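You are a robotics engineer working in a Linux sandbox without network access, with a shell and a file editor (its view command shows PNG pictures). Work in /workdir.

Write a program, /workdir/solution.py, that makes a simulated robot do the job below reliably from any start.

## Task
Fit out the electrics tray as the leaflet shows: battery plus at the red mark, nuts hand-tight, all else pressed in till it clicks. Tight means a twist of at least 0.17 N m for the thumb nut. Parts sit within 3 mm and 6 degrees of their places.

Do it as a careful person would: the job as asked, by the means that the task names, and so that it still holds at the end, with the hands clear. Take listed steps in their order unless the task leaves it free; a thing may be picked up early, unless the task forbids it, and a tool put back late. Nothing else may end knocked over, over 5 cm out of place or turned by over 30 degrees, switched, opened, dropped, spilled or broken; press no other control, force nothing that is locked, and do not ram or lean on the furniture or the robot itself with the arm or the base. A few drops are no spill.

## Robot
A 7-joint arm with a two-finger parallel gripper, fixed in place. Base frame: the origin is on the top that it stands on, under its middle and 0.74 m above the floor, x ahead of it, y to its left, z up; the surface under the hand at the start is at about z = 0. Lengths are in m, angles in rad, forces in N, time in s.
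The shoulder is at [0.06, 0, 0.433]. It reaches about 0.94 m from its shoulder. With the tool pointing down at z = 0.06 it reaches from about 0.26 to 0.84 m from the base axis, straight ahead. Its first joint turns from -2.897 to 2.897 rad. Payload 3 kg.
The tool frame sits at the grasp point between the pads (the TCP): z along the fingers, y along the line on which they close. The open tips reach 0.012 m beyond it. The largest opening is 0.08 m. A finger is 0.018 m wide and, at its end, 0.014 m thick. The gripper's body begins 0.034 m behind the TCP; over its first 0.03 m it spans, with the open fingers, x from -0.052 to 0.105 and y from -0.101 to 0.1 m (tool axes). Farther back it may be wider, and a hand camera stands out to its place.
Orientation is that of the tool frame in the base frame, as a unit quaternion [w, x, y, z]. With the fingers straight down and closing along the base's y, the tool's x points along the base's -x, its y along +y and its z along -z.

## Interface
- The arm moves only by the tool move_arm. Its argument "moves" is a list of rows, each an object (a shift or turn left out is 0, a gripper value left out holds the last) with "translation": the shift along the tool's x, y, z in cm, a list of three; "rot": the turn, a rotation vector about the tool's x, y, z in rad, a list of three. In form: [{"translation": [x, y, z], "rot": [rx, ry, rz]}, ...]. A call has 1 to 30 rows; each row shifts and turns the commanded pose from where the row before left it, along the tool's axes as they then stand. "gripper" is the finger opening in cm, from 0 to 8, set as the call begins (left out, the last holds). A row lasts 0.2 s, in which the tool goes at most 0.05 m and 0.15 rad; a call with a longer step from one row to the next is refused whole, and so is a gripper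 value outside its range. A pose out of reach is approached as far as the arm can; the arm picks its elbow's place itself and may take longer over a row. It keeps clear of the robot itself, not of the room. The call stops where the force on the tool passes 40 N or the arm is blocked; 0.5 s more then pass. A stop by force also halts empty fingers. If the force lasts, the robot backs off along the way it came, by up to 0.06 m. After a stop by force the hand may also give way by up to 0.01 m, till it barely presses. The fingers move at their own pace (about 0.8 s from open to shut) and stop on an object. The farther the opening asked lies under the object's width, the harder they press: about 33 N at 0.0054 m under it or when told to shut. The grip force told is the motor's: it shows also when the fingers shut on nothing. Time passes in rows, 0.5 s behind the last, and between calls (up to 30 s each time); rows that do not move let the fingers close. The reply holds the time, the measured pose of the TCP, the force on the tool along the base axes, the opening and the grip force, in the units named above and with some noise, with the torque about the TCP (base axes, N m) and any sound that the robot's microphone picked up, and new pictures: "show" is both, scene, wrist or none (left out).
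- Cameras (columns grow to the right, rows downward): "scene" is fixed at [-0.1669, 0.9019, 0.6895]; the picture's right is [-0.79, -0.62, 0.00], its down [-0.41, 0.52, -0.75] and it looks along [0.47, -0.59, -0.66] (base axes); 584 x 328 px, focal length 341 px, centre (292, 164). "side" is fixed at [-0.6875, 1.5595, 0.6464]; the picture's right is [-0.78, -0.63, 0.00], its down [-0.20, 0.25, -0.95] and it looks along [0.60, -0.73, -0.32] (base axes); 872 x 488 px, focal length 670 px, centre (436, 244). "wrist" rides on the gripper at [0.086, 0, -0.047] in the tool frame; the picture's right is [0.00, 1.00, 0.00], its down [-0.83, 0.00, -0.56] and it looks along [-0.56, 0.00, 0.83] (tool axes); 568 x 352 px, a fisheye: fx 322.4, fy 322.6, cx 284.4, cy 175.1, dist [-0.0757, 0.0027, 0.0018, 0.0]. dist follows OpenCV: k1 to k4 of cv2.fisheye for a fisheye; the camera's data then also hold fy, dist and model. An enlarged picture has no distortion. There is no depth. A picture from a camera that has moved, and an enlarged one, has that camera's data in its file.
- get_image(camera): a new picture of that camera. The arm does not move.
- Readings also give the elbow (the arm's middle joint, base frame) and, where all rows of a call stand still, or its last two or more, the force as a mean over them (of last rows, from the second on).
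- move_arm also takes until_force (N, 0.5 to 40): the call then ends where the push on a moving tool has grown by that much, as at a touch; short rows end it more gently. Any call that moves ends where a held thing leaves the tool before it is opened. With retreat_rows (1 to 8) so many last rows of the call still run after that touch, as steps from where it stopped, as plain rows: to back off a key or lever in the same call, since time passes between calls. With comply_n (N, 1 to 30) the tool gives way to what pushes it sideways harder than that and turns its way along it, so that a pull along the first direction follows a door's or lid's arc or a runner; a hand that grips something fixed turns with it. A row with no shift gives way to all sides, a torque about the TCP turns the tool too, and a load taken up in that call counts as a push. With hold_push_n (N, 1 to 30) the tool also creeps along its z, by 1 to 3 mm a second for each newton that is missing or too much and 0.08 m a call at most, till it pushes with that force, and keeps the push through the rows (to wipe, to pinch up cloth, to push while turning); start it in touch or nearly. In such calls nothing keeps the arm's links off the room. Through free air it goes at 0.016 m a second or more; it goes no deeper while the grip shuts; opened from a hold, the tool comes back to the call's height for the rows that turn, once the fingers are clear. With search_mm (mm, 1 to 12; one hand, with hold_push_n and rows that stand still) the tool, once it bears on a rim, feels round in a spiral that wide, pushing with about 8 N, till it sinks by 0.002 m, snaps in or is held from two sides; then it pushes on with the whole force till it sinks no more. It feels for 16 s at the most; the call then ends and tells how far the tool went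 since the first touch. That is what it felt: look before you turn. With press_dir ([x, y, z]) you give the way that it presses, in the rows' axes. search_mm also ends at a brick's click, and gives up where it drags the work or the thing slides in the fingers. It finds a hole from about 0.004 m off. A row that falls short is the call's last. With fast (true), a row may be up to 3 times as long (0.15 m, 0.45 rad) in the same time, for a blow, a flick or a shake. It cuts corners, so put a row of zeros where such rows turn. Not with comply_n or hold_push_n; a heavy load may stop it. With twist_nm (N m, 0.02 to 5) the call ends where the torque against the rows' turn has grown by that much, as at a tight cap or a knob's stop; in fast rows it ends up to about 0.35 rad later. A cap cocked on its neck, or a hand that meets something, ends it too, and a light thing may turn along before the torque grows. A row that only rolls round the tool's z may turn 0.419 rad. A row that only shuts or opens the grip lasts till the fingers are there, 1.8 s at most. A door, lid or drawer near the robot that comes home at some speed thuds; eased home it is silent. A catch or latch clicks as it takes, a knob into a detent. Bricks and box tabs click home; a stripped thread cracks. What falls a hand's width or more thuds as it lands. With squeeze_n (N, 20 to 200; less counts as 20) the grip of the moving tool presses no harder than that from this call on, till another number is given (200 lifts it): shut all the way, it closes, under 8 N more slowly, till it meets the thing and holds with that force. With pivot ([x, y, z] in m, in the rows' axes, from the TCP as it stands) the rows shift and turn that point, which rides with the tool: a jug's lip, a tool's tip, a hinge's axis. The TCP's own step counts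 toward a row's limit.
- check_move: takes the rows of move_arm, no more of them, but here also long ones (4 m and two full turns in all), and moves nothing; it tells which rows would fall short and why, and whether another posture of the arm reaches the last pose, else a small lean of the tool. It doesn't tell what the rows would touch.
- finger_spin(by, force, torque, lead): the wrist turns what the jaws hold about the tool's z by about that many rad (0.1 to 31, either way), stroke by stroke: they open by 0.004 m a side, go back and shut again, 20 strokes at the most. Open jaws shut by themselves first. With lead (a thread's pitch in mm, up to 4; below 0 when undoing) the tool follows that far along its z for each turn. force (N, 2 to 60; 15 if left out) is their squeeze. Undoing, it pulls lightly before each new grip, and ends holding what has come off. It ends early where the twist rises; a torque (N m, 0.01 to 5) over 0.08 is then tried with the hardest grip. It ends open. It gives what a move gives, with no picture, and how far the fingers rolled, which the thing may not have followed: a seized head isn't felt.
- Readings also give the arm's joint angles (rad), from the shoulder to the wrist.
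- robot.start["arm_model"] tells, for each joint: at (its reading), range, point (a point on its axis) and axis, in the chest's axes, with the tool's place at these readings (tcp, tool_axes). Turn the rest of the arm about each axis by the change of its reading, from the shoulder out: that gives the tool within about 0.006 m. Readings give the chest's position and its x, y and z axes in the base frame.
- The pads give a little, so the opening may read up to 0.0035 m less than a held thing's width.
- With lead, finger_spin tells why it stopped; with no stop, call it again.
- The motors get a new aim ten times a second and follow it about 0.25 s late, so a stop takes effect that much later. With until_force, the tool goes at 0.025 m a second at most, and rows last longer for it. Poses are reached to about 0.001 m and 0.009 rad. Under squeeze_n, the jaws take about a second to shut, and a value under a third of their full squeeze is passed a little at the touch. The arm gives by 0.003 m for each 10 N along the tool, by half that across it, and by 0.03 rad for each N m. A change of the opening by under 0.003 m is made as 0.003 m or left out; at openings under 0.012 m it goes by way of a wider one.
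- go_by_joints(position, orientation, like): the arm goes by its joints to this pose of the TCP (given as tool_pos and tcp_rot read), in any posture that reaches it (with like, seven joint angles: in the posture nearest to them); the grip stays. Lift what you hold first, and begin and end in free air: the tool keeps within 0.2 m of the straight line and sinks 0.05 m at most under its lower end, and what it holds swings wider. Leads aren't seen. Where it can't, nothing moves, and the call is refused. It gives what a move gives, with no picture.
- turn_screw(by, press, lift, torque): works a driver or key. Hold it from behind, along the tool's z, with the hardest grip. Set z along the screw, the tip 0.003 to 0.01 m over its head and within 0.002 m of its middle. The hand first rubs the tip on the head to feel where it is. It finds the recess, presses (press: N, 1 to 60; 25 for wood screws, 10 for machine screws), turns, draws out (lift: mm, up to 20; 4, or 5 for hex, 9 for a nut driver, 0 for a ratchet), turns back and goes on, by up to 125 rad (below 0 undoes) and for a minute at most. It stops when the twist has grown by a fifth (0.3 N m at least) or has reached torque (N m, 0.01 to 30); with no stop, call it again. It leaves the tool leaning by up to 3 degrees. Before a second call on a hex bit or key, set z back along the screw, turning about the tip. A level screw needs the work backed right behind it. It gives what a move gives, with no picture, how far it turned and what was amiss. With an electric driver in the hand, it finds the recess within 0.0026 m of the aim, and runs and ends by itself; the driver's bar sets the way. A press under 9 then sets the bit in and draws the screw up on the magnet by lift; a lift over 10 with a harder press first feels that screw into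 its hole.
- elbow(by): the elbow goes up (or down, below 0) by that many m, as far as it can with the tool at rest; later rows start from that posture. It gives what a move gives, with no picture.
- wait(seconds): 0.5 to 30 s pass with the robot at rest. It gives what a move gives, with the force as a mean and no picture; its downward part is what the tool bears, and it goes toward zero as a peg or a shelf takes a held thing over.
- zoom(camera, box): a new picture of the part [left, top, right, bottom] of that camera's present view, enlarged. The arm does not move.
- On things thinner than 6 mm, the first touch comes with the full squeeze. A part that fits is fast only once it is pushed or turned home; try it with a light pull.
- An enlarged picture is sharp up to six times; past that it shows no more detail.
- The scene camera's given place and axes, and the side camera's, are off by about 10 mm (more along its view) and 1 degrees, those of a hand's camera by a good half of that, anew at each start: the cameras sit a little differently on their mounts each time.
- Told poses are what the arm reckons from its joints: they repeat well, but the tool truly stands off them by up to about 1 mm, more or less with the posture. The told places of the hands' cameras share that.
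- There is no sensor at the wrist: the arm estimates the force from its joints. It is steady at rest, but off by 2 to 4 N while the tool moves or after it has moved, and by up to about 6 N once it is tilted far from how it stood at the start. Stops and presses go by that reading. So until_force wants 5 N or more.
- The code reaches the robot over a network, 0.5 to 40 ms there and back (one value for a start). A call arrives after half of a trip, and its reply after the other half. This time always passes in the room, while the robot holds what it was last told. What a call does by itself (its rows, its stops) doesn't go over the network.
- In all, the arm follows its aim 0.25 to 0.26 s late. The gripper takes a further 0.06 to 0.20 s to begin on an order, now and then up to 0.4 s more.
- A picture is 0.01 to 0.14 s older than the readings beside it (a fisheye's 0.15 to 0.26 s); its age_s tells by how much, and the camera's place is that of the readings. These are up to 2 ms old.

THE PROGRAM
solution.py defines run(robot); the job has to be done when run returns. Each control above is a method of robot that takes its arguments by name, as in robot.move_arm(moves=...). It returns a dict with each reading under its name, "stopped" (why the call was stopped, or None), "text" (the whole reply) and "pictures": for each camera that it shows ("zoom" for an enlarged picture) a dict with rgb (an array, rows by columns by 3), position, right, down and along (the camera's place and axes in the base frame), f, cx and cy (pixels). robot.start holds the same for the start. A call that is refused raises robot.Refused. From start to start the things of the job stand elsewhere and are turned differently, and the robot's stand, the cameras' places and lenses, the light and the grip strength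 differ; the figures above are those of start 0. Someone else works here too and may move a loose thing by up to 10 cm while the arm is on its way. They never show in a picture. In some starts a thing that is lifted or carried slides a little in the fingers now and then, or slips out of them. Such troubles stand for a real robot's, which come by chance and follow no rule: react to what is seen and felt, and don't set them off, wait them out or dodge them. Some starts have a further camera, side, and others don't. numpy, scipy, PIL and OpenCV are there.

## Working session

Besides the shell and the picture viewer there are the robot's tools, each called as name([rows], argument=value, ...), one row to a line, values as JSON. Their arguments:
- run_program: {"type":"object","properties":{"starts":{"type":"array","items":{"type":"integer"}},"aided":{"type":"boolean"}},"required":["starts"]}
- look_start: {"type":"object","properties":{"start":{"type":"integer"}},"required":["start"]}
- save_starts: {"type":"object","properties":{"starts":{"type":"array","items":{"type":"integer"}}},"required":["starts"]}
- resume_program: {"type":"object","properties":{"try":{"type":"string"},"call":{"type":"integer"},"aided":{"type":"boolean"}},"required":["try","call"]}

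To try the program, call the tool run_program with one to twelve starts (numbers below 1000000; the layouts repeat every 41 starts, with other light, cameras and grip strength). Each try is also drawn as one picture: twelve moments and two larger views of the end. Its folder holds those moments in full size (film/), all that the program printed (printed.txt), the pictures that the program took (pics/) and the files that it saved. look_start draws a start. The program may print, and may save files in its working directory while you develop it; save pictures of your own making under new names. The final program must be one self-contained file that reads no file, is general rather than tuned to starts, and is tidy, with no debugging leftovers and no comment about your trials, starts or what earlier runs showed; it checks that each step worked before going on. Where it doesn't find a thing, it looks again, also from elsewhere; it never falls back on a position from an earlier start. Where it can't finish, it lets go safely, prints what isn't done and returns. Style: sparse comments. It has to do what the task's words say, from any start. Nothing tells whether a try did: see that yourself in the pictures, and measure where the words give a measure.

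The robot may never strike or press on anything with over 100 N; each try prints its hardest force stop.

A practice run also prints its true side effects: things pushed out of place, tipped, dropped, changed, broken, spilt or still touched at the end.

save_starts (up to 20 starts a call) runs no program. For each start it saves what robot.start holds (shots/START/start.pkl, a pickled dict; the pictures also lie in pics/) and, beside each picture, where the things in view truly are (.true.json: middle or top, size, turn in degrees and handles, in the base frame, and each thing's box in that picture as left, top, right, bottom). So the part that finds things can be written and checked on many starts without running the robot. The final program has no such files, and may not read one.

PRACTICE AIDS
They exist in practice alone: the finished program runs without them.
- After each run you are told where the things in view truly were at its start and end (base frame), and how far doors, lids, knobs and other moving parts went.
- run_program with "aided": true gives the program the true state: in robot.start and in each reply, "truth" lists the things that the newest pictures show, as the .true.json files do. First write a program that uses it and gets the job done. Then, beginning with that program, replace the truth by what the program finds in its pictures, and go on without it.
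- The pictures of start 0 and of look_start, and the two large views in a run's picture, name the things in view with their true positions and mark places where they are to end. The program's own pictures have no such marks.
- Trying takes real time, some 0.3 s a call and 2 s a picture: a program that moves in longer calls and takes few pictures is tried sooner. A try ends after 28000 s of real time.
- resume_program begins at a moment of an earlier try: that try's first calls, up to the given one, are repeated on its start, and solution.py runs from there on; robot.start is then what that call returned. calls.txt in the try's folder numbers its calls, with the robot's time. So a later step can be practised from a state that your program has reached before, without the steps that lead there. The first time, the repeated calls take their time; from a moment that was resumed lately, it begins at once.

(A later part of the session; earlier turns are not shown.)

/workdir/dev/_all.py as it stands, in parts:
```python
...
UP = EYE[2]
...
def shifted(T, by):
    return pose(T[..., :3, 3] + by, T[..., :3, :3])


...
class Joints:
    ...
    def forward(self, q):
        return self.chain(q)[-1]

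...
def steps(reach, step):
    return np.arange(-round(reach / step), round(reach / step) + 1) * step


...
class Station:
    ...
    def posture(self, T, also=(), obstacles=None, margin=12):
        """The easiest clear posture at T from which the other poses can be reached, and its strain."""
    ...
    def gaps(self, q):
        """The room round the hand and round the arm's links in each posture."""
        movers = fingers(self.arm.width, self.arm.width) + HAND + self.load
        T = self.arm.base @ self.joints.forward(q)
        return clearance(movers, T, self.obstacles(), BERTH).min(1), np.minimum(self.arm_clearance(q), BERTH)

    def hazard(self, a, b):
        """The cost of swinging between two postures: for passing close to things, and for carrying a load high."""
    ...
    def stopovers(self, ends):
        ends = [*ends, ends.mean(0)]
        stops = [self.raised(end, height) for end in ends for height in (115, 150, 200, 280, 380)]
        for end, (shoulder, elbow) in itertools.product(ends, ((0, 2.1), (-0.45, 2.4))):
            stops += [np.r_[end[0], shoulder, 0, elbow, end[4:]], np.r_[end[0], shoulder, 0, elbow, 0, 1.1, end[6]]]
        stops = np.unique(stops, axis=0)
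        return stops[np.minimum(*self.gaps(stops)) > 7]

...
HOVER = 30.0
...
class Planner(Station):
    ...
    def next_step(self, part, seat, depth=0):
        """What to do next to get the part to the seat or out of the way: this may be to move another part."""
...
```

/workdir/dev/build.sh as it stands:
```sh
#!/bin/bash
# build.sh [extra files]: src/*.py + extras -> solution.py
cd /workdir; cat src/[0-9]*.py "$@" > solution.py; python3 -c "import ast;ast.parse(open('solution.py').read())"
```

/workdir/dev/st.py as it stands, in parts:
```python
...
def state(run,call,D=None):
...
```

```bash
cd /workdir; cat dev/t46.py; echo ------; cat dev/t50.py; echo ------; cat dev/t51.py; echo -----; cat dev/seg.py dev/spy.py; echo ----; cat dev/st.py; echo ----; cat dev/sim.py; echo; cat dev/lg.sh
```

```text
from dims import *
def leaflet_shape():
    shape, lean = Shape(8), rot(0, -0.524)
    foot, side, normal = 210 * EYE[0], 130 * lean[:, 2], -lean[:, 1]
    for a, b, out in ((-foot, foot, -lean[:, 2]), (foot, foot + side, EYE[0]), (-foot, side - foot, -EYE[0])):
        shape.edge(a, b, normal, normal, out, shape.FLAT, True)
    return shape
def find_leaflet(views):
    shape = leaflet_shape()
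    patches = [Patch(view, view.middle, 600, 'bright', 1.0) for view in views]
    poses, shifts = pose((0, 215, 0), rot(2, steps(0.16, 0.02))), grid(steps(160, 4), steps(52, 4), [0])
    scores = sum(patch.sweep(shape, poses, shifts, 4) for patch in patches)
    i, j = np.unravel_index(scores.argmax(), scores.shape)
    T = fit(shape, patches, shifted(poses[i], shifts[j]), [4, 4, 1, 1e-5, 1e-5, 0.02], (5, 3, 2))
    good, due = support(shape, patches, T)
    return T, good, due,scores.max()
ims=[]
for s in range(41):
    views,truth=data(s); t0=time.time()
    T,good,due,sc=find_leaflet(views[-6:])
    print(s,T[:3,3].round(1),np.degrees(np.arctan2(T[1,0],T[0,0])).round(1),round(good),round(due),round(sc),'%.1fs'%(time.time()-t0),len(views),end=' | ' if s%2==0 else '\n')
    xs,ys=np.arange(-400,400,2.6),np.arange(130,330,2.6)[::-1]
    acc=[];
    for v in views:
        rgb,val=v.plan(xs,ys,0); acc.append(np.where(val[...,None],rgb,255))
    im=np.min(acc,0).astype(np.uint8)
    for x,y,_ in carry(T,[(-210,0,0),(210,0,0)]): cv2.circle(im,(int((x+400)/2.6),int((330-y)/2.6)),2,(255,0,0),-1)
    cv2.putText(im,str(s),(2,14),0,0.5,(255,255,0),1); ims.append(im)
ims+=[ims[0]*0]*3
save('a',np.vstack([np.hstack(ims[i:i+4]) for i in range(0,44,4)]))
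------
from st import *
np.set_printoptions(precision=2,suppress=True,linewidth=200)
def seam(view,hand,w,side,PAD=9.3):
    sh=Shape(1)
    y=side*(w/2+PAD)
    sh.edge(np.array([9,y,-2.]),np.array([9,y,8.]),EYE[0],EYE[0],side*EYE[1],sh.FLAT,False)
    pa=Patch(view,hand[:3,3],w/2+25,'bright',0.15); pa.blockers=Boxes()
    good,due=support(sh,[pa],hand)
    if due<3: return None
    T=fit(sh,[pa],hand,[3,3,3,1e-6,1e-6,1e-6],(2,1)) if 0 else shifted(hand,hand[:3,1]*align(sh,[pa],lambda x:[inv(view.T)@shifted(hand,hand[:3,1]*x[0])],[2],(2,1.2,0.7))[0])
    good,due=support(sh,[pa],T)
    return (inv(hand)@T)[1,3],good/max(due,1e-6)
for s in (28,1,6,27,23):
    D=spy('038_start%d'%s); out=[]
    for i in range(12,len(D['views'])):
        v=getview(D,i); m=v.meta; hand=v.T@inv(v.mount@D['states'][0]['correction'])@v.told
        r=[seam(v,hand,v.opening,sd) for sd in (-1,1)]
        if None in r: continue
        out.append('%d%s w%.0f %.1f/%.1f%s'%(i,'H' if m.get('held') else '',v.opening,(r[0][0]+r[1][0])/2,(r[1][0]-r[0][0])/2,'' if min(r[0][1],r[1][1])>0.8 else '?'))
    print(s,' | '.join(out[:34]))
------
from st import *
import re
np.set_printoptions(precision=1,suppress=True,linewidth=200)
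for s in (1,9,23,6,13,26,27,28,17):
    run='038_start%d'%s; L=open('../runs/%s/log.txt'%run).read().split('\n'); D=spy(run); out=[]
    for i,l in enumerate(L):
        m=re.search(r'inspect <(\d+ A fuse) \[ *(-?\d+)\. +(-48|-10)\. +([\d.]+)\]>',l)
        if not m or int(m[2])%20==12: continue
        j=[k for k in range(i,min(i+12,len(L))) if 'locate' in L[k]]
        if not j: continue
        ids=[int(re.search(r'view (\d+)',x)[1]) for x in L[i:j[0]] if 'view' in x]
        t=re.search(r'z\[([-\d.]+).*tilt (\d+)/(\d+)',L[j[0]])
        if not t: continue
        F=state(run,int(l.split()[0]),D); kind=KINDS[m[1]]; foot=np.array([int(m[2]),int(m[3]),float(m[4])-9.5])
        part=min([p for p in F.parts if p.kind is kind and p.T is not None],key=lambda p:norm(p.T[:3,3]-foot)); part.T=pose(foot)
        patches=F.patches(part,[getview(D,k) for k in ids])
        most=0.45 if foot[2]>20 else 0.28
        fs=[]
        for lean in np.array([-1,-.6,-.3,0,.3,.6,1])*most:
            T=pose(foot+7*UP,rot(1,lean))@pose(-7*UP); T=shifted(T,UP*(foot[2]-kind.lowest(T)))
            fs.append(refine(kind,patches,T,True,2.5,0.3))
        b=max(fs,key=lambda f:f.score)
        print(s,ids,'true',t[3],'old',t[2] if float(t[1])>0 else '-'+t[2],'new %d'%np.degrees(np.arcsin(b.T[0,2])),b.T[:3,3]-foot,np.array([f.share*100 for f in fs]).round().astype(int))
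-----

LIMIT=1700
SEGS=[0]
def HOOK(S,log):
    _l=leaflet
    init=Fitter.__init__
    def init2(self,r):
        init(self,r)
        k=SEGS[int(r.start['pictures']['wrist']['rgb'].sum())%len(SEGS)]
        log('SEGMENT',k); print('SEGMENT',k)
        st=self.steps
        self.steps=[st[:2],st[2:4],st[4:],st,st[2:]][k]
    Fitter.__init__=init2

import pickle, time, traceback, sys as _sys
_run = run
def run(robot):
    LOG=open('log.txt','w'); S={'t':0,'n':0,'truth':[],'depth':0,'F':None,'views':[],'t0':time.time(),'cpu':time.process_time()}
    np.set_printoptions(precision=1,suppress=True,linewidth=200)
    def log(*a):
        LOG.write('%4d %4.0f %s%s\n'%(S['n'],S['t'],' '*S['depth'],' '.join(str(x) for x in a))); LOG.flush()
    known=('t:','tool_pos','tcp_rot','ft_force','wrist_torque','grip_width','finger_force','joint angles','elbow','chest position','chest axes','joints allow','mean force','stops so far')
    class R:
        Refused=robot.Refused; start=robot.start
        def __getattr__(s,k):
            f=getattr(robot,k)
            def g(**kw):
                try: r=f(**kw)
                except robot.Refused as e: log('!refused',k,str(e)[:150]); raise
                S['n']+=1
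                S['t']=r.get('t',S['t'])
                if r.get('truth'): S['truth']=r['truth']
                if k in('move_arm','go_by_joints','finger_spin'):
                    ex=[l[:130] for l in r['text'].split('\n') if l and not l.startswith(known)]
                    F=S['F']
                    if ex and F: log('.',k[:4],(F.arm.base@np.r_[np.array(r['tool_pos'])*1000,1])[:3],'F',np.array(r['ft_force']),'w%.1f'%(r['grip_width']*1000),[e.replace('the force on the tool changed by as much as was asked','UF').split('; the')[0] for e in ex])
                return r
            return g
    SHORT={'scooter battery':'battery','hold-down bar':'bar','five amp fuse':'5 A fuse','ten amp fuse':'10 A fuse','fifteen amp fuse':'15 A fuse','twenty amp fuse':'20 A fuse','thirty amp fuse':'30 A fuse','thumb nut':'thumb nut','terminal cap':'cap','square relay':'relay','ignition unit':'ignition unit','finned regulator':'regulator','round flasher':'flasher','fuse cover':'fuse cover'}
    def mid(kind,T): return carry(T,[(kind.corners.min(0)+kind.corners.max(0))/2])[0]
    def tru(kind,T):
        F=S['F']; ts=[t for t in S['truth'] if SHORT.get(t['name'])==kind.name.replace('red ','').replace('black ','')]
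        if not ts or T is None: return ''
        B=getattr(F,'true_base',None)
        if B is None:
            b=inv(F.nominal); a=np.round(np.arctan2(b[1,0],b[0,0])/(PI/4))*PI/4
            c=min([(285,280),(235,380),(470,68),(285,380),(285,180),(400,-4),(380,-235),(380,-285),(435,103)],key=lambda c:norm(b[:2,3]-c))
            B=F.true_base=inv(pose((*c,0),rot(2,a)))
        m=mid(kind,T); cs=[carry(B,[np.array(t['centre'])*1000])[0] for t in ts]; i=int(np.argmin(norm(np.array(cs)-m)))
        return 'ERR%s tilt %d/%d'%(m-cs[i],np.degrees(angle_between(T[:3,2],UP)),ts[i]['tilt'])
    def show(x):
        if isinstance(x,Part): return '<%s %s>'%(x.kind.name,None if x.T is None else mid(x.kind,x.T))
        if isinstance(x,Seat): return '[%s %d]'%(x.kind.name,x.T[0,3])
        if isinstance(x,Find): return 'Find(%s z%s %.2f %s) %s'%(mid(x.kind,x.T),x.T[:3,2].round(2).tolist(),x.share,'R' if x.resting else 'free',tru(x.kind,x.T))
        if isinstance(x,Plan):
            if x.cost==np.inf and not hasattr(x,'end'): return 'Plan(none)'
            d=x.__dict__; return 'Plan(%.1f %s)'%(x.cost,' '.join([d['part'].kind.name if 'part' in d else '','P='+show(d['P']) if 'P' in d else '','push%s'%d['push'] if d.get('push') is not None else ('%s%d^%.0f'%(type(d['goal']).__name__,d['goal'].T[0,3],d['end'][2,3]-d['goal'].T[2,3]) if d.get('goal') else 'floor'),'w%.0f'%d['width'] if 'width' in d else '','' if d.get('flush',True) else 'SKEW']))
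        if isinstance(x,np.ndarray) and x.shape==(4,4): return '%s/y%d,t%d'%(x[:3,3],np.degrees(np.arctan2(x[1,1],x[0,1]))-90,np.degrees(np.arccos(np.clip(-x[2,2],-1,1)))*np.sign(x[2,0]+1e-9))
        if isinstance(x,(float,np.floating)): return '%.2f'%x
        if isinstance(x,(tuple,)): return '('+','.join(show(y) for y in x)+')'
        if isinstance(x,(list,View,Boxes)): return '_'
        return str(x)
    def wrap(cls,name,before=True):
        f=getattr(cls,name)
        def g(self,*a,**k):
            args=' '.join(show(x) for x in a); t0=time.process_time()
            if before: log(name,args)
            S['depth']+=1
            try: r=f(self,*a,**k)
            except Exception as e: S['depth']-=1; log('!'+name,type(e).__name__,e); raise
            S['depth']-=1; dt=time.process_time()-t0
            if not before or r is not None: log(('=' if before else name+' '+args+' ='),show(r),'(%.0fs cpu)'%dt if dt>3 and not before else '')
            return r
        setattr(cls,name,g)
    for n in 'pick insert park set_down press screw push inspect hunt finish recover release review'.split(): wrap(Fitter,n)
    for n in 'next_step descend drive locate ending free_spot'.split(): wrap(Fitter,n,False)
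    def world(F): return [(p.kind.name,p.T,bool(p.seat),p.sure) for p in F.parts]
    _look=Fitter.look; _hand=Fitter.in_hand; _sighted=Fitter.sighted; _seek=Fitter.seek; _zoom=Fitter.zoom
    def zoom(self,boxes):
        v=_zoom(self,boxes); v.id=len(S['views']); S['views'].append([v,None]); S['views'][-1][1]=dict(n=S['n'],world=world(self),tool=self.arm.T,truth=S['truth'],q=self.arm.q)
        if v.id>14:
            old=S['views'][v.id-14]; old[0]=pack(old[0])
        return v
    def pack(v):
        if isinstance(v,dict): return v
        d=dict(v.__dict__); d['rgb']=cv2.imencode('.jpg',v.rgb,[1,95,cv2.IMWRITE_JPEG_SAMPLING_FACTOR,cv2.IMWRITE_JPEG_SAMPLING_FACTOR_444])[1]; d['valid']=cv2.imencode('.png',v.valid)[1]; d['blockers']=(v.blockers.T,v.blockers.h); return d
    def look(self,*a,**k):
        v=_look(self,*a,**k); d=self.arm.base@inv(self.nominal); m=v.middle
        S['views'][v.id][1].update(tool=self.arm.T,held=self.held and (self.held.kind.name,self.held.G))
        log('view',v.id,v.rgb.shape[:2],'drift',carry(d,[m])[0]-m,'tool',show(self.arm.T)); return v
    def in_hand(self,view,part,loose=False):
        G=part.G; G2,share=_hand(self,view,part,loose); k=part.kind; D=inv(G2)@G
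        S['views'][view.id][1]['G2']=G2
        log('in_hand %.2f'%share,'shift',k.middle(inv(G2))-k.middle(inv(G)),'turn',np.degrees(spin_of(D[:3,:3])),'w%.1f'%self.arm.width,tru(k,self.arm.T@inv(G2))); return G2,share
    def sighted(self,part,views=None):
        T=part.T; S['last']=None; r=_sighted(self,part,views); f=S['last']
        if f: S['views'][-1][1]['find']=(part.kind.name,f.T)
        log('sighted',part.kind.name if views else '',r,show(f),'HIDDEN' if f and f.hidden else '','moved %.1f'%difference(part.kind,f.T,T) if f else ''); return r
    _refine=refine; _search=search
    def refine2(*a,**k):
        S['last']=_refine(*a,**k); return S['last']
    def search2(*a,**k):
        S['note']=_search(*a,**k); return S['note']
    globals().update(refine=refine2,search=search2)
    def seek(self,part,views,region):
        t0=time.process_time(); S['note']=None; _seek(self,part,views,region); log('seek',part.kind.name,show(S['note']).split('ERR')[0],'%.0fs'%(time.process_time()-t0))
    Fitter.look=look; Fitter.in_hand=in_hand; Fitter.sighted=sighted; Fitter.seek=seek; Fitter.zoom=zoom
    _init=Fitter.__init__
    def init(self,r): _init(self,r); S['F']=self
    Fitter.__init__=init
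    _adv=Fitter.advance
    def advance(self,seat):
        if seat is not S.get('seat'): log('######',show(seat)); S['seat']=seat
        st={k:v for k,v in self.__dict__.items() if k in('mount','correction','gains','nominal','lens')}
        st.update(world=world(self),n=S['n'],base=self.arm.base,start={k:robot.start[k] for k in('arm_model','chest position') if k in robot.start},held=self.held and (self.parts.index(self.held),self.held.G),seats=[self.parts.index(s.part) if s.part else None for s in sum(self.steps,[])],q=self.arm.q,moves=[p.moves for p in self.parts])
        S.setdefault('states',[]).append(st)
        if time.time()-S['t0']>globals().get('LIMIT',4000): raise KeyboardInterrupt
        return _adv(self,seat)
    Fitter.advance=advance
    if 'STATE' in globals():
        st=STATE; S['n']=st['call']
        R.start={**st['start'],**robot.start,'pictures':{'wrist':st['lens']}}
        def prepare(F):
            for k in('mount','correction','gains','nominal'): setattr(F,k,st[k])
            F.arm.base=F.nominal; F.stand=STAND.at(F.nominal); F.fixed=GROUND+FITTINGS+ROOM+F.stand; F.arm.base=st['base']
            for p,(name,T,seated,sure) in zip(F.parts,st['world']): p.T=T; p.sure=sure; p.last=None if T is None else p.kind.middle(T)
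            for s,i in zip(sum(F.steps,[]),st['seats']):
                if i is not None: s.part=F.parts[i]; s.part.seat=s
            if st['held']: F.held=F.parts[st['held'][0]]; F.held.G=st['held'][1]; F.held.T=None; F.load=F.held.kind.boxes.at(inv(F.held.G))
            if 'EXPERIMENT' in globals():
                EXPERIMENT(F,log,S); raise KeyboardInterrupt
        Fitter.prepare=prepare
    if 'HOOK' in globals(): HOOK(S,log)
    try: _run(R())
    except KeyboardInterrupt: pass
    except BaseException: log(traceback.format_exc()); print(traceback.format_exc()[-600:])
    finally:
        print('robot %.0f s, real %.0f s, cpu %.0f s, calls %d'%(S['t'],time.time()-S['t0'],time.process_time()-S['cpu'],S['n']))
        pickle.dump(dict(views=[(pack(v),m) for v,m in S['views']],states=S.get('states',[])),open('spy.pkl','wb'))
----
# st.py: offline Fitter in the state of a run
from sv import *
def state(run,call,D=None):
    D=D or spy(run); st=[s for s in D['states'] if s['n']<=call][-1]; start=int(run.split('start')[1])
    M=Mock(0); M.start={**M.start,**st['start']}; M.J=Joints(M.start)
    F=Fitter(M)
    for k in('mount','correction','gains','nominal'): setattr(F,k,st[k])
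    F.arm.base=F.nominal; F.stand=STAND.at(F.nominal); F.fixed=GROUND+FITTINGS+ROOM+F.stand; F.arm.base=st['base']
    ms=[m for v,m in D['views'] if m['n']<=call]; m=ms[-1]
    world=m['world'] if m['n']>st['n'] else st['world']
    for p,(name,T,seated,sure) in zip(F.parts,world): p.T=T; p.sure=sure; p.last=None if T is None else p.kind.middle(T)
    for s,i in zip(sum(F.steps,[]),st['seats']):
        if i is not None: s.part=F.parts[i]; s.part.seat=s
    if st['held']: F.held=F.parts[st['held'][0]]; F.held.G=st['held'][1]; F.held.T=None; F.load=F.held.kind.boxes.at(inv(F.held.G))
    M.q=np.array(st['q'] if 'q' in st and st['n']>=m['n'] else m['q']); F.arm.read(M.reply()); F.arm.aim=F.arm.told
    F.D=D
    return F
----
# planner-only simulation on detected poses
from det import *
def deg(P): return '%+d'%round(np.degrees(np.arccos(np.clip(-P[2,2],-1,1)))*np.sign(P[2,0]+1e-9))
def setup(st):
    S=Planner(Mock(st if os.path.exists('/workdir/shots/%d'%st) else 0)); S.set_board(board_of(st))
    for i,d in enumerate(pickle.load(open('det_%d.pkl'%st,'rb'))):
        p=Part(ORDER[i][1]); p.T=d[1]; S.parts.append(p)
    return S
def simulate(st,only=None):
    S=setup(st); out=[]; t00=time.time(); n=0
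    for k,seat in enumerate(sum(leaflet(),[])):
        cands=[p for p in S.parts if p.kind is seat.kind and not p.seat and p.T is not None]
        if not cands: continue
        part=cands[0]; log=[]; t0=time.time()
        for step in range(7 if only is None or k in only else 0):
            S.slots={}
            plan=S.next_step(part,seat)
            if plan.cost==np.inf: log.append('STUCK'); break
            p=plan.part; nm='' if p is part else '[%s]'%p.kind.name[:7]; n+=1
            if plan.push is not None: p.T=shifted(p.T,plan.push-unit(plan.push)*2.5); log.append('%spush%s:%.1f'%(nm,plan.push[:2].round(),plan.cost)); continue
            f='f' if p.kind in FUSES.values() and plan.width<9 else ''
            if plan.goal is seat: log.append('%s%s>%s:%.1f'%(f,deg(plan.P),deg(plan.end@plan.G),plan.cost)); break
            p.moves+=1; p.G=plan.G
            if plan.goal:
                log.append('%s%s>%s^%.0f@S%d:%.1f'%(f,deg(plan.P),deg(plan.end@plan.G),plan.end[2,3]-plan.goal.T[2,3],plan.goal.T[0,3],plan.cost)); p.T=plan.goal.T; continue
            T0=p.T; p.T=None
            try: T=S.free_spot(p,plan.end,plan.width,p.kind.middle(T0),seat if p is part else None)
            except Trouble: log.append('NOSPOT'); break
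            p.T=T; log.append('%s%s%s%s>%s@%d,%d%s:%.1f'%(nm,f,'' if plan.flush else '~',deg(plan.P),deg(T@plan.G),*p.kind.middle(T)[:2],'U' if T[2,2]>.9 else 'L',plan.cost))
        part.T=seat.T; part.seat=seat
        if log: out.append('%s %s%s'%(seat.kind.name[:6].strip(),' '.join(log),' (%.0fs)'%(time.time()-t0) if time.time()-t0>8 else ''))
    print(st,'%.0fs'%(time.time()-t00),n,' | '.join(out),flush=True)
if __name__=='__main__':
    only=None if sys.argv[1]=='all' else list(map(int,sys.argv[1].split(',')))
    for st in sys.argv[2:]: simulate(int(st),only)

#!/bin/bash
# lg.sh run [from call] [to call]: compact log
awk -v a=${2:-0} -v b=${3:-99999} '$1+0>=a && $1+0<=b' /workdir/runs/$1/log.txt | python3 -c "
import sys,re
last=None;view=''
for l in sys.stdin:
    l=l.rstrip()
    m=re.match(r'\s*(\d+)\s+(\d+) (.*)',l)
    if not m: print(l); continue
    n,t,r=m.groups(); s=r.strip()
    if s.startswith('view'): view+='v'+s.split()[1]+' '; continue
    if s.startswith(('seek','release','= True','finish','pick ','recover')) and not (s.startswith('seek') and int(n)>70): continue
    r=re.sub(r'\s+',' ',r).replace('[ ','[').replace(' ]',']').replace('. ',' ').replace('.]',']').replace('stopped in row ','r').replace('[0 0 1] ','')
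    r=re.sub(r'z\[([-\d.]+), ([-\d.]+), ([-\d.]+)\] ',lambda m:'' if float(m[3])>0.995 else 'z%s,%s,%s '%m.groups(),r)
    r=re.sub(r'next_step <[^>]*> \[[^\]]*\] =','next',r); r=re.sub(r'locate <[^>]*> _ =','locate',r); r=re.sub(r'^ ?(insert|park|set_down) \S+ \S+ \S+/\S+',r'\1',r); r=re.sub(r'descend \[[^\]]*\]/\S+','descend',r); r=re.sub(r'drive \[[^\]]*\]/\S+ \[[^\]]*\]','drive',r); r=r.replace('Find(','(').replace('Plan(','(')
    if r==last: continue
    last=r; print(n,view+r.strip()[:190]); view=''
"
```

```bash
cd /workdir; cat dev/mock.py; echo -----; cat dev/dims.py; echo ----; cat dev/resume.py; echo ----; cat dev/sv.py; ls dev
```

```text
# kinematic mock of the robot for planner tests
from off import *
POSES=dict(A=(285,280,-90),B=(235,380,-90),C=(470,68,-135),D=(285,380,-90),E=(285,180,-90),F=(400,-4,-135),G=(380,-235,180),H=(380,-285,180),I=(435,103,-135))
LAY=dict(A=[0,8,11,14,18,28,39,20],B=[1,4,9,34],C=[2,7,10,13,15,22],I=[26],D=[3,5,23,24,31,33,37],E=[6,16,21,25,29,38,40],F=[12,19,30],G=[17,32],H=[36,27,35])
def board_of(s):
    k=[k for k in LAY if s%41 in LAY[k]][0]; x,y,a=POSES[k]; return pose((x,y,0),rot(2,np.radians(a)))
class Mock:
    class Refused(Exception): pass
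    def __init__(s,start=0):
        s.start=pickle.load(open('/workdir/shots/%d/start.pkl'%start,'rb'))
        s.J=Joints(s.start); s.q=np.array(s.start['joint angles']); s.w=0.08; s.log=[]
    def reply(s):
        T=s.J.forward(s.q); x,y,z,w=Rotation.from_matrix(T[:3,:3]).as_quat()
        return {'tcp_rot':[w,x,y,z],'tool_pos':T[:3,3]/1000,'joint angles':s.q,'grip_width':s.w,'ft_force':[0,0,0],'text':'','stopped':None}
    def go_by_joints(s,position,orientation,like):
        s.log.append(('j',round(float(abs(s.q-like).max()),1))); s.q=np.array(like); return s.reply()
    def wait(s,seconds): return s.reply()
    def move_arm(s,moves,gripper=None,**k):
        if gripper is not None: s.w=gripper/100
        T=s.J.forward(s.q)
        for m in moves:
            T=T@pose(np.array(m.get('translation',[0,0,0]))*10,spin(m.get('rot',[0,0,0])))
            q=s.J.follow(s.q,T)
            if q is None or s.J.slack(q)<0: s.log.append(('short',)); r=s.reply(); r['text']='fell short'; return r
            s.q=q
        s.log.append(('l',)); return s.reply()
def station(start):
    S=Station(Mock(start)); S.set_board(board_of(start)); return S
-----
from mock import *
np.set_printoptions(precision=2,suppress=True,linewidth=170)
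def draw(img,view,shape,T,colour=(0,255,0),off=(0,0),k=1):
    M=inv(view.T)@T; shown,rim=shape.seen_from(inv(M)[:3,3]); idx=np.nonzero(shown)[0]
    idx=idx[shape.kind[idx]!=4]; pa=Patch.__new__(Patch); pa.view=view; p,n,_=pa.outline(shape,M,idx,rim[idx])
    for u in (view.pixel(p)-off+0.5)*k-0.5:
        if abs(u).max()<1e4: cv2.circle(img,(int(round(u[0]*16)),int(round(u[1]*16))),12,colour,-1,cv2.LINE_AA,4)
def crop(view,centre,radius,size,shapes=()):
    m=carry(inv(view.T),[centre])[0]; h=radius*view.f/m[2]; lo=view.pixel(m)-h; k=size/2/h
    img=cv2.warpAffine(view.rgb,np.c_[np.eye(2)*k,(0.5-lo)*k-0.5],(size,size),flags=cv2.INTER_CUBIC)
    for shape,T in shapes: draw(img,view,shape,T,off=lo,k=k)
    return img
def fit_dims(build,x,items,spread=1.5,reaches=(2,1.5,1,0.7),refit=None):
    """items: list of [patches,T]"""
    x=np.array(x,float); n=len(x)
    for reach in reaches:
        shape=build(x); D=[]
        for j in range(n):
            y=x.copy(); y[j]+=1e-4; s2=build(y)
            if len(s2.p)!=len(shape.p): y[j]-=2e-4; s2=build(y); D.append((s2.p-shape.p)/-1e-4)
            else: D.append((s2.p-shape.p)/1e-4)
        D=np.array(D); A=np.eye(n)/spread**2; b=np.zeros(n)
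        for it in items:
            if refit is not None: it[1]=refit(shape,it[0],it[1],reach)
            patches,T=it[:2]; Js=[];rs=[];ws=[]
            for pa in patches:
                M=inv(pa.view.T)@T; m=pa.marks(shape,M,reach)
                if not m: continue
                f=lambda p,M=M:((pa.pixel(carry(M,p))*m['n']).sum(1)-m['at'])*m['mm']
                r=f(m['p']); J=[(f(m['p']+D[j][m['index']]*1e-3)-r)*1e3 for j in range(n)]
                if refit is not None: J+=[(f(m['p'],inv(pa.view.T)@moved(T,np.r_[d,0,0,0,0][:6]*1e-3 if k<2 else np.r_[0,0,0,0,0,1e-4],np.zeros(3)))-r)*1e3 for k,d in enumerate(np.eye(3)[:,:2])]
                Js.append(np.transpose(J)); rs.append(r); ws.append(m['quality']*m['weight']/(1+(r/(0.35*reach))**2)**1.5)
            if not Js: continue
            J,r,w=np.vstack(Js),np.concatenate(rs),np.concatenate(ws); H=J.T*w@J; g=J.T*w@r
            if refit is not None:
                K=H[:n,n:]@np.linalg.inv(H[n:,n:]+1e-3*np.eye(3)); g=g[:n]-K@g[n:]; H=H[:n,:n]-K@H[n:,:n]
            A+=H; b+=g
        x-=np.linalg.solve(A,b)*1.3
    return x
def runs():
    R={}
    for p in sorted(glob.glob('/workdir/runs/*/data.pkl')):
        if int(p.split('/')[-2][:3])>=28: R[int(p.split('start')[1].split('/')[0])]=p[:-9]
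    return R
def recal(D,start,shape,true_yaw=True):
    views=[v for v,t in zip(D['views'],D['tags']) if t!='find']
    base=D['base']; corr=D['corr']; zero=np.zeros(3)
    mounts=base@np.array([v.mount for v in views])
    for v in views: v.T=base@v.mount@corr; v.blockers=fingers(v.opening,v.opening).at(base@v.told)
    board=lambda x:pose((x[6],x[7],0),rot(2,x[8]))
    place=lambda x:inv(mounts@moved(np.eye(4),x,zero))@board(x)
    x=np.r_[corr[:3,3],spin_of(corr[:3,:3]),0,0,0]
    patches=[Patch(v,v.on_level(np.array(v.rgb.shape[1::-1])/2,20)[0],600,'bright',0.3) for v in views]
    x=align(shape,patches,place,[6,6,12,.015,.015,.015,30,30,.1],(9,9,7,7,5,4,3,2,1.5,1,0.7),x)
    D['corr']=moved(np.eye(4),x,zero); D['base']=inv(board(x))@base
    for v in views: v.T=D['base']@v.mount@D['corr']; v.blockers=fingers(v.opening,v.opening).at(D['base']@v.told)
    B=inv(D['base']); Bt=board_of(start)
    print(start,(B-Bt)[:2,3],np.degrees(spin_of(B[:3,:3]@Bt[:3,:3].T)[2]).round(2),x[:3],x[3:6]*1000)
    return views,patches
import os
SHORT={'scooter battery':'battery','hold-down bar':'bar','five amp fuse':'fuse5','ten amp fuse':'fuse10','fifteen amp fuse':'fuse15','twenty amp fuse':'fuse20','thirty amp fuse':'fuse30','thumb nut':'nut','terminal cap':'cap','square relay':'relay','ignition unit':'ignition','finned regulator':'regulator','round flasher':'flasher','fuse cover':'cover'}
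def truth_of(D,start):
    out={}; B=inv(board_of(start))
    for L in D['truth']:
        for l in L:
            for t in l:
                if t['name'] not in SHORT: continue
                c=carry(B,[np.array(t['centre'])*1000])[0]
                if not any(k[0]==t['name'] and norm(c-o['c'])<4 for k,o in out.items()):
                    out[t['name'],tuple(t['centre'])]=dict(name=SHORT[t['name']],c=c,yaw=np.radians(t['yaw'])+np.arctan2(B[1,0],B[0,0]),tilt=t['tilt'],ft=np.array(t['foot_top_z'])*1000)
    return list(out.values())
def data(start):
    D=load(runs()[start]); f='/workdir/dev/cal_%d.pkl'%start
    if not os.path.exists(f):
        recal(D,start,BENCH); pickle.dump((D['base'],D['corr']),open(f,'wb'))
    D['base'],D['corr']=pickle.load(open(f,'rb'))
    views=[v for v,t in zip(D['views'],D['tags']) if t!='find']
    for v in views: v.T=D['base']@v.mount@D['corr']; v.blockers=fingers(v.opening,v.opening).at(D['base']@v.told)
    g=white_balance(views[:4])
    for v in views:
        v.gains=g; v.middle=v.on_level(np.array(v.rgb.shape[1::-1])/2,20)[0]
        pa=Patch(v,v.middle,600,'bright'); v.T=inv(fit(BENCH,[pa],np.eye(4),[.7,.7,.7,.002,.002,.002],(1.5,1,.7),v.middle))@v.T
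    return views,truth_of(D,start)
def seen(views,c):
    return [v for v in views if v.holds(v.project(c+grid((-15,15),(-15,15),[0]))).all() and not v.blockers.hide(c[None],v.eye)[0]]
----
# resume.py run call [experiment.py] : builds solution.py that goes on from that call
import sys,pickle,base64,os,glob,zlib,numpy as np
run,call=sys.argv[1],int(sys.argv[2])
D=pickle.load(open('/workdir/runs/%s/spy.pkl'%run,'rb'))
st=dict([s for s in D['states'] if s['n']<=call+int(os.environ.get('SLACK',0))][-1]); st['call']=call
print('state of call',st['n'],'next',[s['n'] for s in D['states'] if s['n']>call][:2])
if st['n']<call:
    ms=[m for v,m in D['views'] if st['n']<m['n']<=call+int(os.environ.get('SLACK',0))]
    if ms:
        m=ms[-1]; st['world']=m['world']; st['held']=None
        if m.get('held'): st['held']=([i for i,w in enumerate(m['world']) if w[1] is None and w[0]==m['held'][0]][0],m.get('G2',m['held'][1]))
st['lens']=dict(st['lens']); st['lens']['rgb']=np.zeros_like(st['lens']['rgb'])
open('/tmp/state.py','w').write('\nimport pickle,base64,zlib\nSTATE=pickle.loads(zlib.decompress(base64.b64decode(%r)))\n'%base64.b64encode(zlib.compress(pickle.dumps(st))))
os.system('/workdir/dev/build.sh /tmp/state.py %s dev/spy.py'%' '.join(os.path.abspath(a) for a in sys.argv[3:]))
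----
# sv.py run ids... : contact sheet of spy views with overlays
from dims import *
KINDS={k.name:k for k in STOCK}
def spy(run):
    D=pickle.load(open(glob.glob('/workdir/runs/%s/spy.pkl'%run)[0],'rb')); return D
def getview(D,i):
    d,m=D['views'][i]; v=unpack(d); v.blockers=Boxes(*d['blockers']); v.meta=m; return v
if __name__=='__main__':
    D=spy(sys.argv[1]); ims=[]; size=int(os.environ.get('SZ',480)); ov=int(os.environ.get('OV',1))
    for a in sys.argv[2:]:
        i,*rest=a.split(':'); v=getview(D,int(i)); m=v.meta; shapes=[]
        if m.get('find'): shapes.append((KINDS[m['find'][0]].shape,m['find'][1]))
        if 'G2' in m: shapes.append((KINDS[m['held'][0]].shape,m['tool']@inv(m['G2'])))
        if ov>1: shapes.append((BENCH,np.eye(4)))
        if not ov: shapes=[]
        if rest:
            r=list(map(float,rest[0].split(',')))
            c=np.array(r[:3]) if len(r)>1 else carry(shapes[0][1],[(0,0,9)])[0] if shapes else m['tool'][:3,3]
            img=crop(v,c,r[-1],size,shapes)
        else:
            k=size/max(v.rgb.shape[:2]); img=cv2.resize(v.rgb,None,fx=k,fy=k,interpolation=cv2.INTER_AREA)
            for s,T in shapes: draw(img,v,s,T,k=k)
            img=np.pad(img,((0,size-img.shape[0]),(0,size-img.shape[1]),(0,0)))
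        cv2.putText(img,a,(5,18),0,0.6,(255,255,0),2); ims.append(img)
    n=int(os.environ.get('COLS',3)); ims+= [ims[0]*0]*(-len(ims)%n)
    save('a',np.vstack([np.hstack(ims[i:i+n]) for i in range(0,len(ims),n)]))
BP.pkl
_all.py
ba.py
ba3.pkl
build.sh
cal_0.pkl
cal_1.pkl
cal_10.pkl
cal_11.pkl
cal_12.pkl
cal_13.pkl
cal_14.pkl
cal_15.pkl
cal_16.pkl
cal_17.pkl
cal_18.pkl
cal_19.pkl
cal_2.pkl
cal_20.pkl
cal_21.pkl
cal_22.pkl
cal_23.pkl
cal_24.pkl
cal_25.pkl
cal_26.pkl
cal_27.pkl
cal_28.pkl
cal_29.pkl
cal_3.pkl
cal_30.pkl
cal_31.pkl
cal_32.pkl
cal_33.pkl
cal_34.pkl
cal_35.pkl
cal_36.pkl
cal_37.pkl
cal_38.pkl
cal_39.pkl
cal_4.pkl
cal_40.pkl
cal_5.pkl
cal_6.pkl
cal_7.pkl
cal_8.pkl
cal_9.pkl
col.pkl
collect.py
d1.txt
d2.txt
det.py
det_0.pkl
det_1.pkl
det_10.pkl
det_11.pkl
det_12.pkl
det_13.pkl
det_14.pkl
det_15.pkl
det_16.pkl
det_17.pkl
det_18.pkl
det_19.pkl
det_2.pkl
det_20.pkl
det_21.pkl
det_22.pkl
det_23.pkl
det_24.pkl
det_25.pkl
det_26.pkl
det_27.pkl
det_28.pkl
det_29.pkl
det_3.pkl
det_30.pkl
det_31.pkl
det_32.pkl
det_33.pkl
det_34.pkl
det_35.pkl
det_36.pkl
det_37.pkl
det_38.pkl
det_39.pkl
det_4.pkl
det_40.pkl
det_5.pkl
det_6.pkl
det_7.pkl
det_8.pkl
det_9.pkl
dims.py
exp0.py
exp_body.py
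exp_jobs.py
handgrid.py
kin0.py
lg.sh
lib0.py
meas.py
mk.sh
mock.py
off.py
pics3.pkl
resume.py
rot.py
s1.txt
s2.txt
seg.py
sheet.py
show.py
sim.py
spy.py
src_v1
st.py
stats.py
sv.py
t1.py
t10.py
t11.py
t12.py
t13.py
t14.py
t15.py
t16.py
t17.py
t18.py
t19.py
t2.py
t20.py
t21.py
t22.py
t3.py
t30.py
t31.py
t32.py
t33.py
t4.py
t40.py
t41.py
t42.py
t43.py
t44.py
t45.py
t46.py
t47.py
t48.py
t49.py
t5.py
t50.py
t51.py
t6.py
t7.py
t8.py
t9.py
tmp.pkl
top.py
truths.py
util.py
x.py
```

```bash
cd /workdir; grep -h '!refused' runs/03[6-9]*/log.txt | sed 's/^ *[0-9]* *[0-9]* *//' | cut -c1-170 | sort | uniq -c | sort -rn | head; grep -c '!refused' runs/03[6-9]*/log.txt; dev/lg.sh 038_start13 325 350 | tail -30; cat dev/off.py | head -40; cat dev/det.py
```

```text
     56 !refused go_by_joints it found no way there; nothing moved
runs/036_start15/log.txt:0
runs/037_start13/log.txt:0
runs/037_start15/log.txt:0
runs/037_start17/log.txt:0
runs/037_start19/log.txt:0
runs/037_start21/log.txt:0
runs/037_start23/log.txt:0
runs/037_start26/log.txt:0
runs/037_start27/log.txt:0
runs/037_start28/log.txt:0
runs/038_start1/log.txt:29
runs/038_start13/log.txt:2
runs/038_start17/log.txt:0
runs/038_start19/log.txt:0
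runs/038_start23/log.txt:1
runs/038_start26/log.txt:1
runs/038_start27/log.txt:1
runs/038_start28/log.txt:17
runs/038_start6/log.txt:1
runs/038_start9/log.txt:0
runs/039_start1/log.txt:4
327 insert [10 A fuse -88]
328 !refused go_by_joints it found no way there; nothing moved
333 v44 in_hand 0.87 shift [0.6 -0.7 0.9] turn [0.2 0.4 -0.1] w17.9 ERR[-1.6 -1.1 -1.5] tilt 0/1
340 move [-89.5 -48.7 51.3] F [0.3 2.5 1.6] w17.9 ['heard: snap', 'r12: UF']
340 drive = -1.35
345 v45 sighted True ([-87.1 -48 34.5] 0.95 R) ERR[0.6 -1.3 0.5] tilt 0/1 moved 1.7
345 ###### [5 A fuse -108]
345 next (10.6 5 A fuse P=[257.1 20 22.8]/y-262,t0 floor w25 SKEW) (4s cpu)
346 !pick Trouble there is no clear way to a place
346 next (10.6 5 A fuse P=[257.1 20 22.8]/y-262,t0 floor w25 SKEW) (4s cpu)
347 !pick Trouble there is no clear way to a place
347 next (10.6 5 A fuse P=[257.1 20 22.8]/y-262,t0 floor w25 SKEW) (4s cpu)
348 !pick Trouble there is no clear way to a place
348 next (10.6 5 A fuse P=[257.1 20 22.8]/y-262,t0 floor w25 SKEW) (4s cpu)
349 !pick Trouble there is no clear way to a place
349 next (10.6 5 A fuse P=[257.1 20 22.8]/y-262,t0 floor w25 SKEW) (4s cpu)
350 !pick Trouble there is no clear way to a place
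350 next (10.6 5 A fuse P=[257.1 20 22.8]/y-262,t0 floor w25 SKEW) (4s cpu)
# offline helpers: exec the src, unpack views
import pickle, glob, time, sys
import numpy as np, cv2
def load_src():
    code=''.join(open(f).read() for f in sorted(glob.glob('/workdir/src/[0-9]*.py')))
    open('/workdir/dev/_all.py','w').write(code)
load_src()
sys.path.insert(0,'/workdir/dev')
from _all import *
import _all
def unpack(d):
    v=View.__new__(View); v.__dict__.update(d)
    v.rgb=cv2.imdecode(d['rgb'],1); v.valid=cv2.imdecode(d['valid'],0); v.blockers=Boxes(); v.gains=d.get('gains',np.ones(3,np.float32)); return v
def load(path):
    D=pickle.load(open(path+'/data.pkl','rb')); D['views']=[unpack(v) for v in D['views']]; return D
def save(name,rgb): cv2.imwrite('/workdir/viz/'+name+'.png',np.ascontiguousarray(np.clip(rgb,0,255).astype(np.uint8)[...,::-1]))
from dims import *
ORDER=[('battery',BATTERY),('cover',COVER),('ignition',IGNITION),('flasher',FLASHER),('regulator',REGULATOR),('relay',RELAY),('relay',RELAY),('bar',BAR),('nut',NUT),('nut',NUT),('cap',RED_CAP),('cap',BLACK_CAP)]+[('fuse%d'%a,FUSES[a]) for a in (30,15,10,10,20,5)]
def detect(st,verbose=True):
    views,tr=data(st); known=Boxes(); out=[]; msg=[]; t00=time.time()
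    ign=Boxes(ROOM.T[0],ROOM.h[0]+(0,-22,0))+STAND.at(inv(board_of(st)))
    for name,kind in ORDER:
        t0=time.time(); f=search(kind,views[4:],TABLE,known,ign); dt=time.time()-t0
        if f is None: msg.append('%s NONE'%name); out.append((name,None,0,0)); continue
        known+=kind.boxes.at(f.T); out.append((name,f.T,f.share,f.resting))
        c=carry(f.T,[(kind.corners.min(0)+kind.corners.max(0))/2])[0]; tilt=np.degrees(angle_between(f.T[:3,2],UP))
        ts=[t for t in tr if t['name']==name]; m='%s %.2f %.1fs'%(name,f.share,dt); bad=f.share<0.6
        if ts:
            t=min(ts,key=lambda t:norm(t['c']-c)); e=c-t['c']; et=tilt-t['tilt']
            if norm(e)>2.2 or abs(et)>7: bad=True
            m+=' e%s tilt %d/%d'%(e.round(1),tilt,t['tilt'])
        if bad or verbose: msg.append(m)
    print(st,'%.0fs'%(time.time()-t00),*msg,sep='\n   ' if verbose else ' | ',flush=True)
    pickle.dump(out,open('det_%d.pkl'%st,'wb'))
def kind_of(i): return ORDER[i][1]
if __name__=='__main__':
    for st in sys.argv[2:]: detect(int(st),sys.argv[1]=='v')
```

```bash
cd /workdir/dev; export OMP_NUM_THREADS=1 OPENBLAS_NUM_THREADS=1; cat > t52.py <<'E'
from st import *
np.set_printoptions(precision=2,suppress=True,linewidth=200)
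F=state('038_start13',346); seat=F.steps[0][-1]
part=[p for p in F.parts if p.kind is seat.kind][0]
plan=F.next_step(part,seat); F.arm.width=35
A=shifted(plan.P,plan.way*HOVER); q=F.posture(plan.P,[A,shifted(A,UP*8)],F.fixed)[0]
print(F.arm.q,q,F.gaps(np.array([F.arm.q,q])))
stops=np.array([F.arm.q,q]); so=F.stopovers(stops)
for s in so: print(s,(F.arm.base@F.joints.forward(s))[:3,3].round(),'%.1f %.1f'%(F.hazard(stops[0],s),F.hazard(s,stops[1])))
E
python3 t52.py
```

```text
[ 0.33  0.55  0.02  2.43 -0.01  0.16 -0.44] [-0.49  0.56 -0.    2.92  0.   -0.34  0.16] (array([10.85,  7.12]), array([22., 22.]))
[-0.49 -0.45  0.    2.4   0.    1.1   0.16] [212. 169. 490.] 2.5 0.0
[-0.49 -0.45  0.    2.4   0.   -0.34  0.16] [182. 268. 768.] inf 0.0
[-0.49  0.    0.    2.1   0.    1.1   0.16] [182. 265. 414.] 2.5 inf
[-0.49  0.    0.    2.1   0.   -0.34  0.16] [141. 403. 674.] inf 4.0
[-0.47  0.3  -0.    2.89  0.01 -0.05  0.17] [239.  66. 115.] inf 0.0
[-0.47 -0.41 -0.01  2.94 -0.01  0.61  0.18] [239.  66. 280.] 0.0 0.0
[-0.46 -0.09 -0.02  2.96 -0.01  0.27  0.18] [239.  66. 200.] inf 0.0
[-0.46  0.14 -0.01  2.93  0.01  0.07  0.17] [239.  66. 150.] inf 0.0
[-0.1   0.02  0.03  2.81  0.01  0.31 -0.15] [ 91.  37. 200.] 0.0 0.1
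[-0.1  -0.25  0.03  2.8   0.02  0.59 -0.15] [ 91.  37. 280.] 0.5 0.0
[-0.1  -0.48  0.03  2.69  0.02  0.92 -0.15] [ 91.  37. 380.] 2.4 0.0
[-0.09  0.21  0.02  2.79  0.    0.14 -0.14] [ 91.  37. 150.] 6.2 0.8
[-0.08  0.35  0.01  2.75 -0.    0.04 -0.14] [ 91.  37. 115.] inf inf
[-0.08 -0.45  0.    2.4  -0.   -0.09 -0.14] [-18. 173. 714.] 3.4 0.0
[-0.08 -0.45  0.    2.4   0.    1.1  -0.14] [ 57.  85. 490.] 3.4 0.1
[-0.08  0.    0.    2.1  -0.   -0.09 -0.14] [-105.  274.  618.] inf 2.5
[-0.08  0.    0.    2.1   0.    1.1  -0.14] [ -8. 161. 415.] inf inf
[ 0.32 -0.18  0.04  2.41  0.02  0.9  -0.45] [-88. -49. 380.] 1.7 1.1
[ 0.32  0.01  0.04  2.5   0.01  0.63 -0.45] [-88. -49. 280.] 1.5 inf
[ 0.32  0.21  0.03  2.51  0.01  0.41 -0.44] [-88. -49. 200.] 0.8 inf
[ 0.33  0.36  0.03  2.49 -0.    0.29 -0.44] [-88. -49. 150.] 1.0 inf
[ 0.33  0.46  0.02  2.46 -0.    0.21 -0.44] [-88. -49. 115.] 0.8 inf
[ 0.33 -0.45  0.    2.4  -0.01  0.16 -0.44] [-155.   -4.  658.] 1.8 0.3
[ 0.33 -0.45  0.    2.4   0.    1.1  -0.44] [-50. -55. 490.] 1.7 0.5
[ 0.33  0.    0.    2.1  -0.01  0.16 -0.44] [-267.   51.  563.] 2.9 inf
[ 0.33  0.    0.    2.1   0.    1.1  -0.44] [-141.  -11.  415.] 2.7 inf
```

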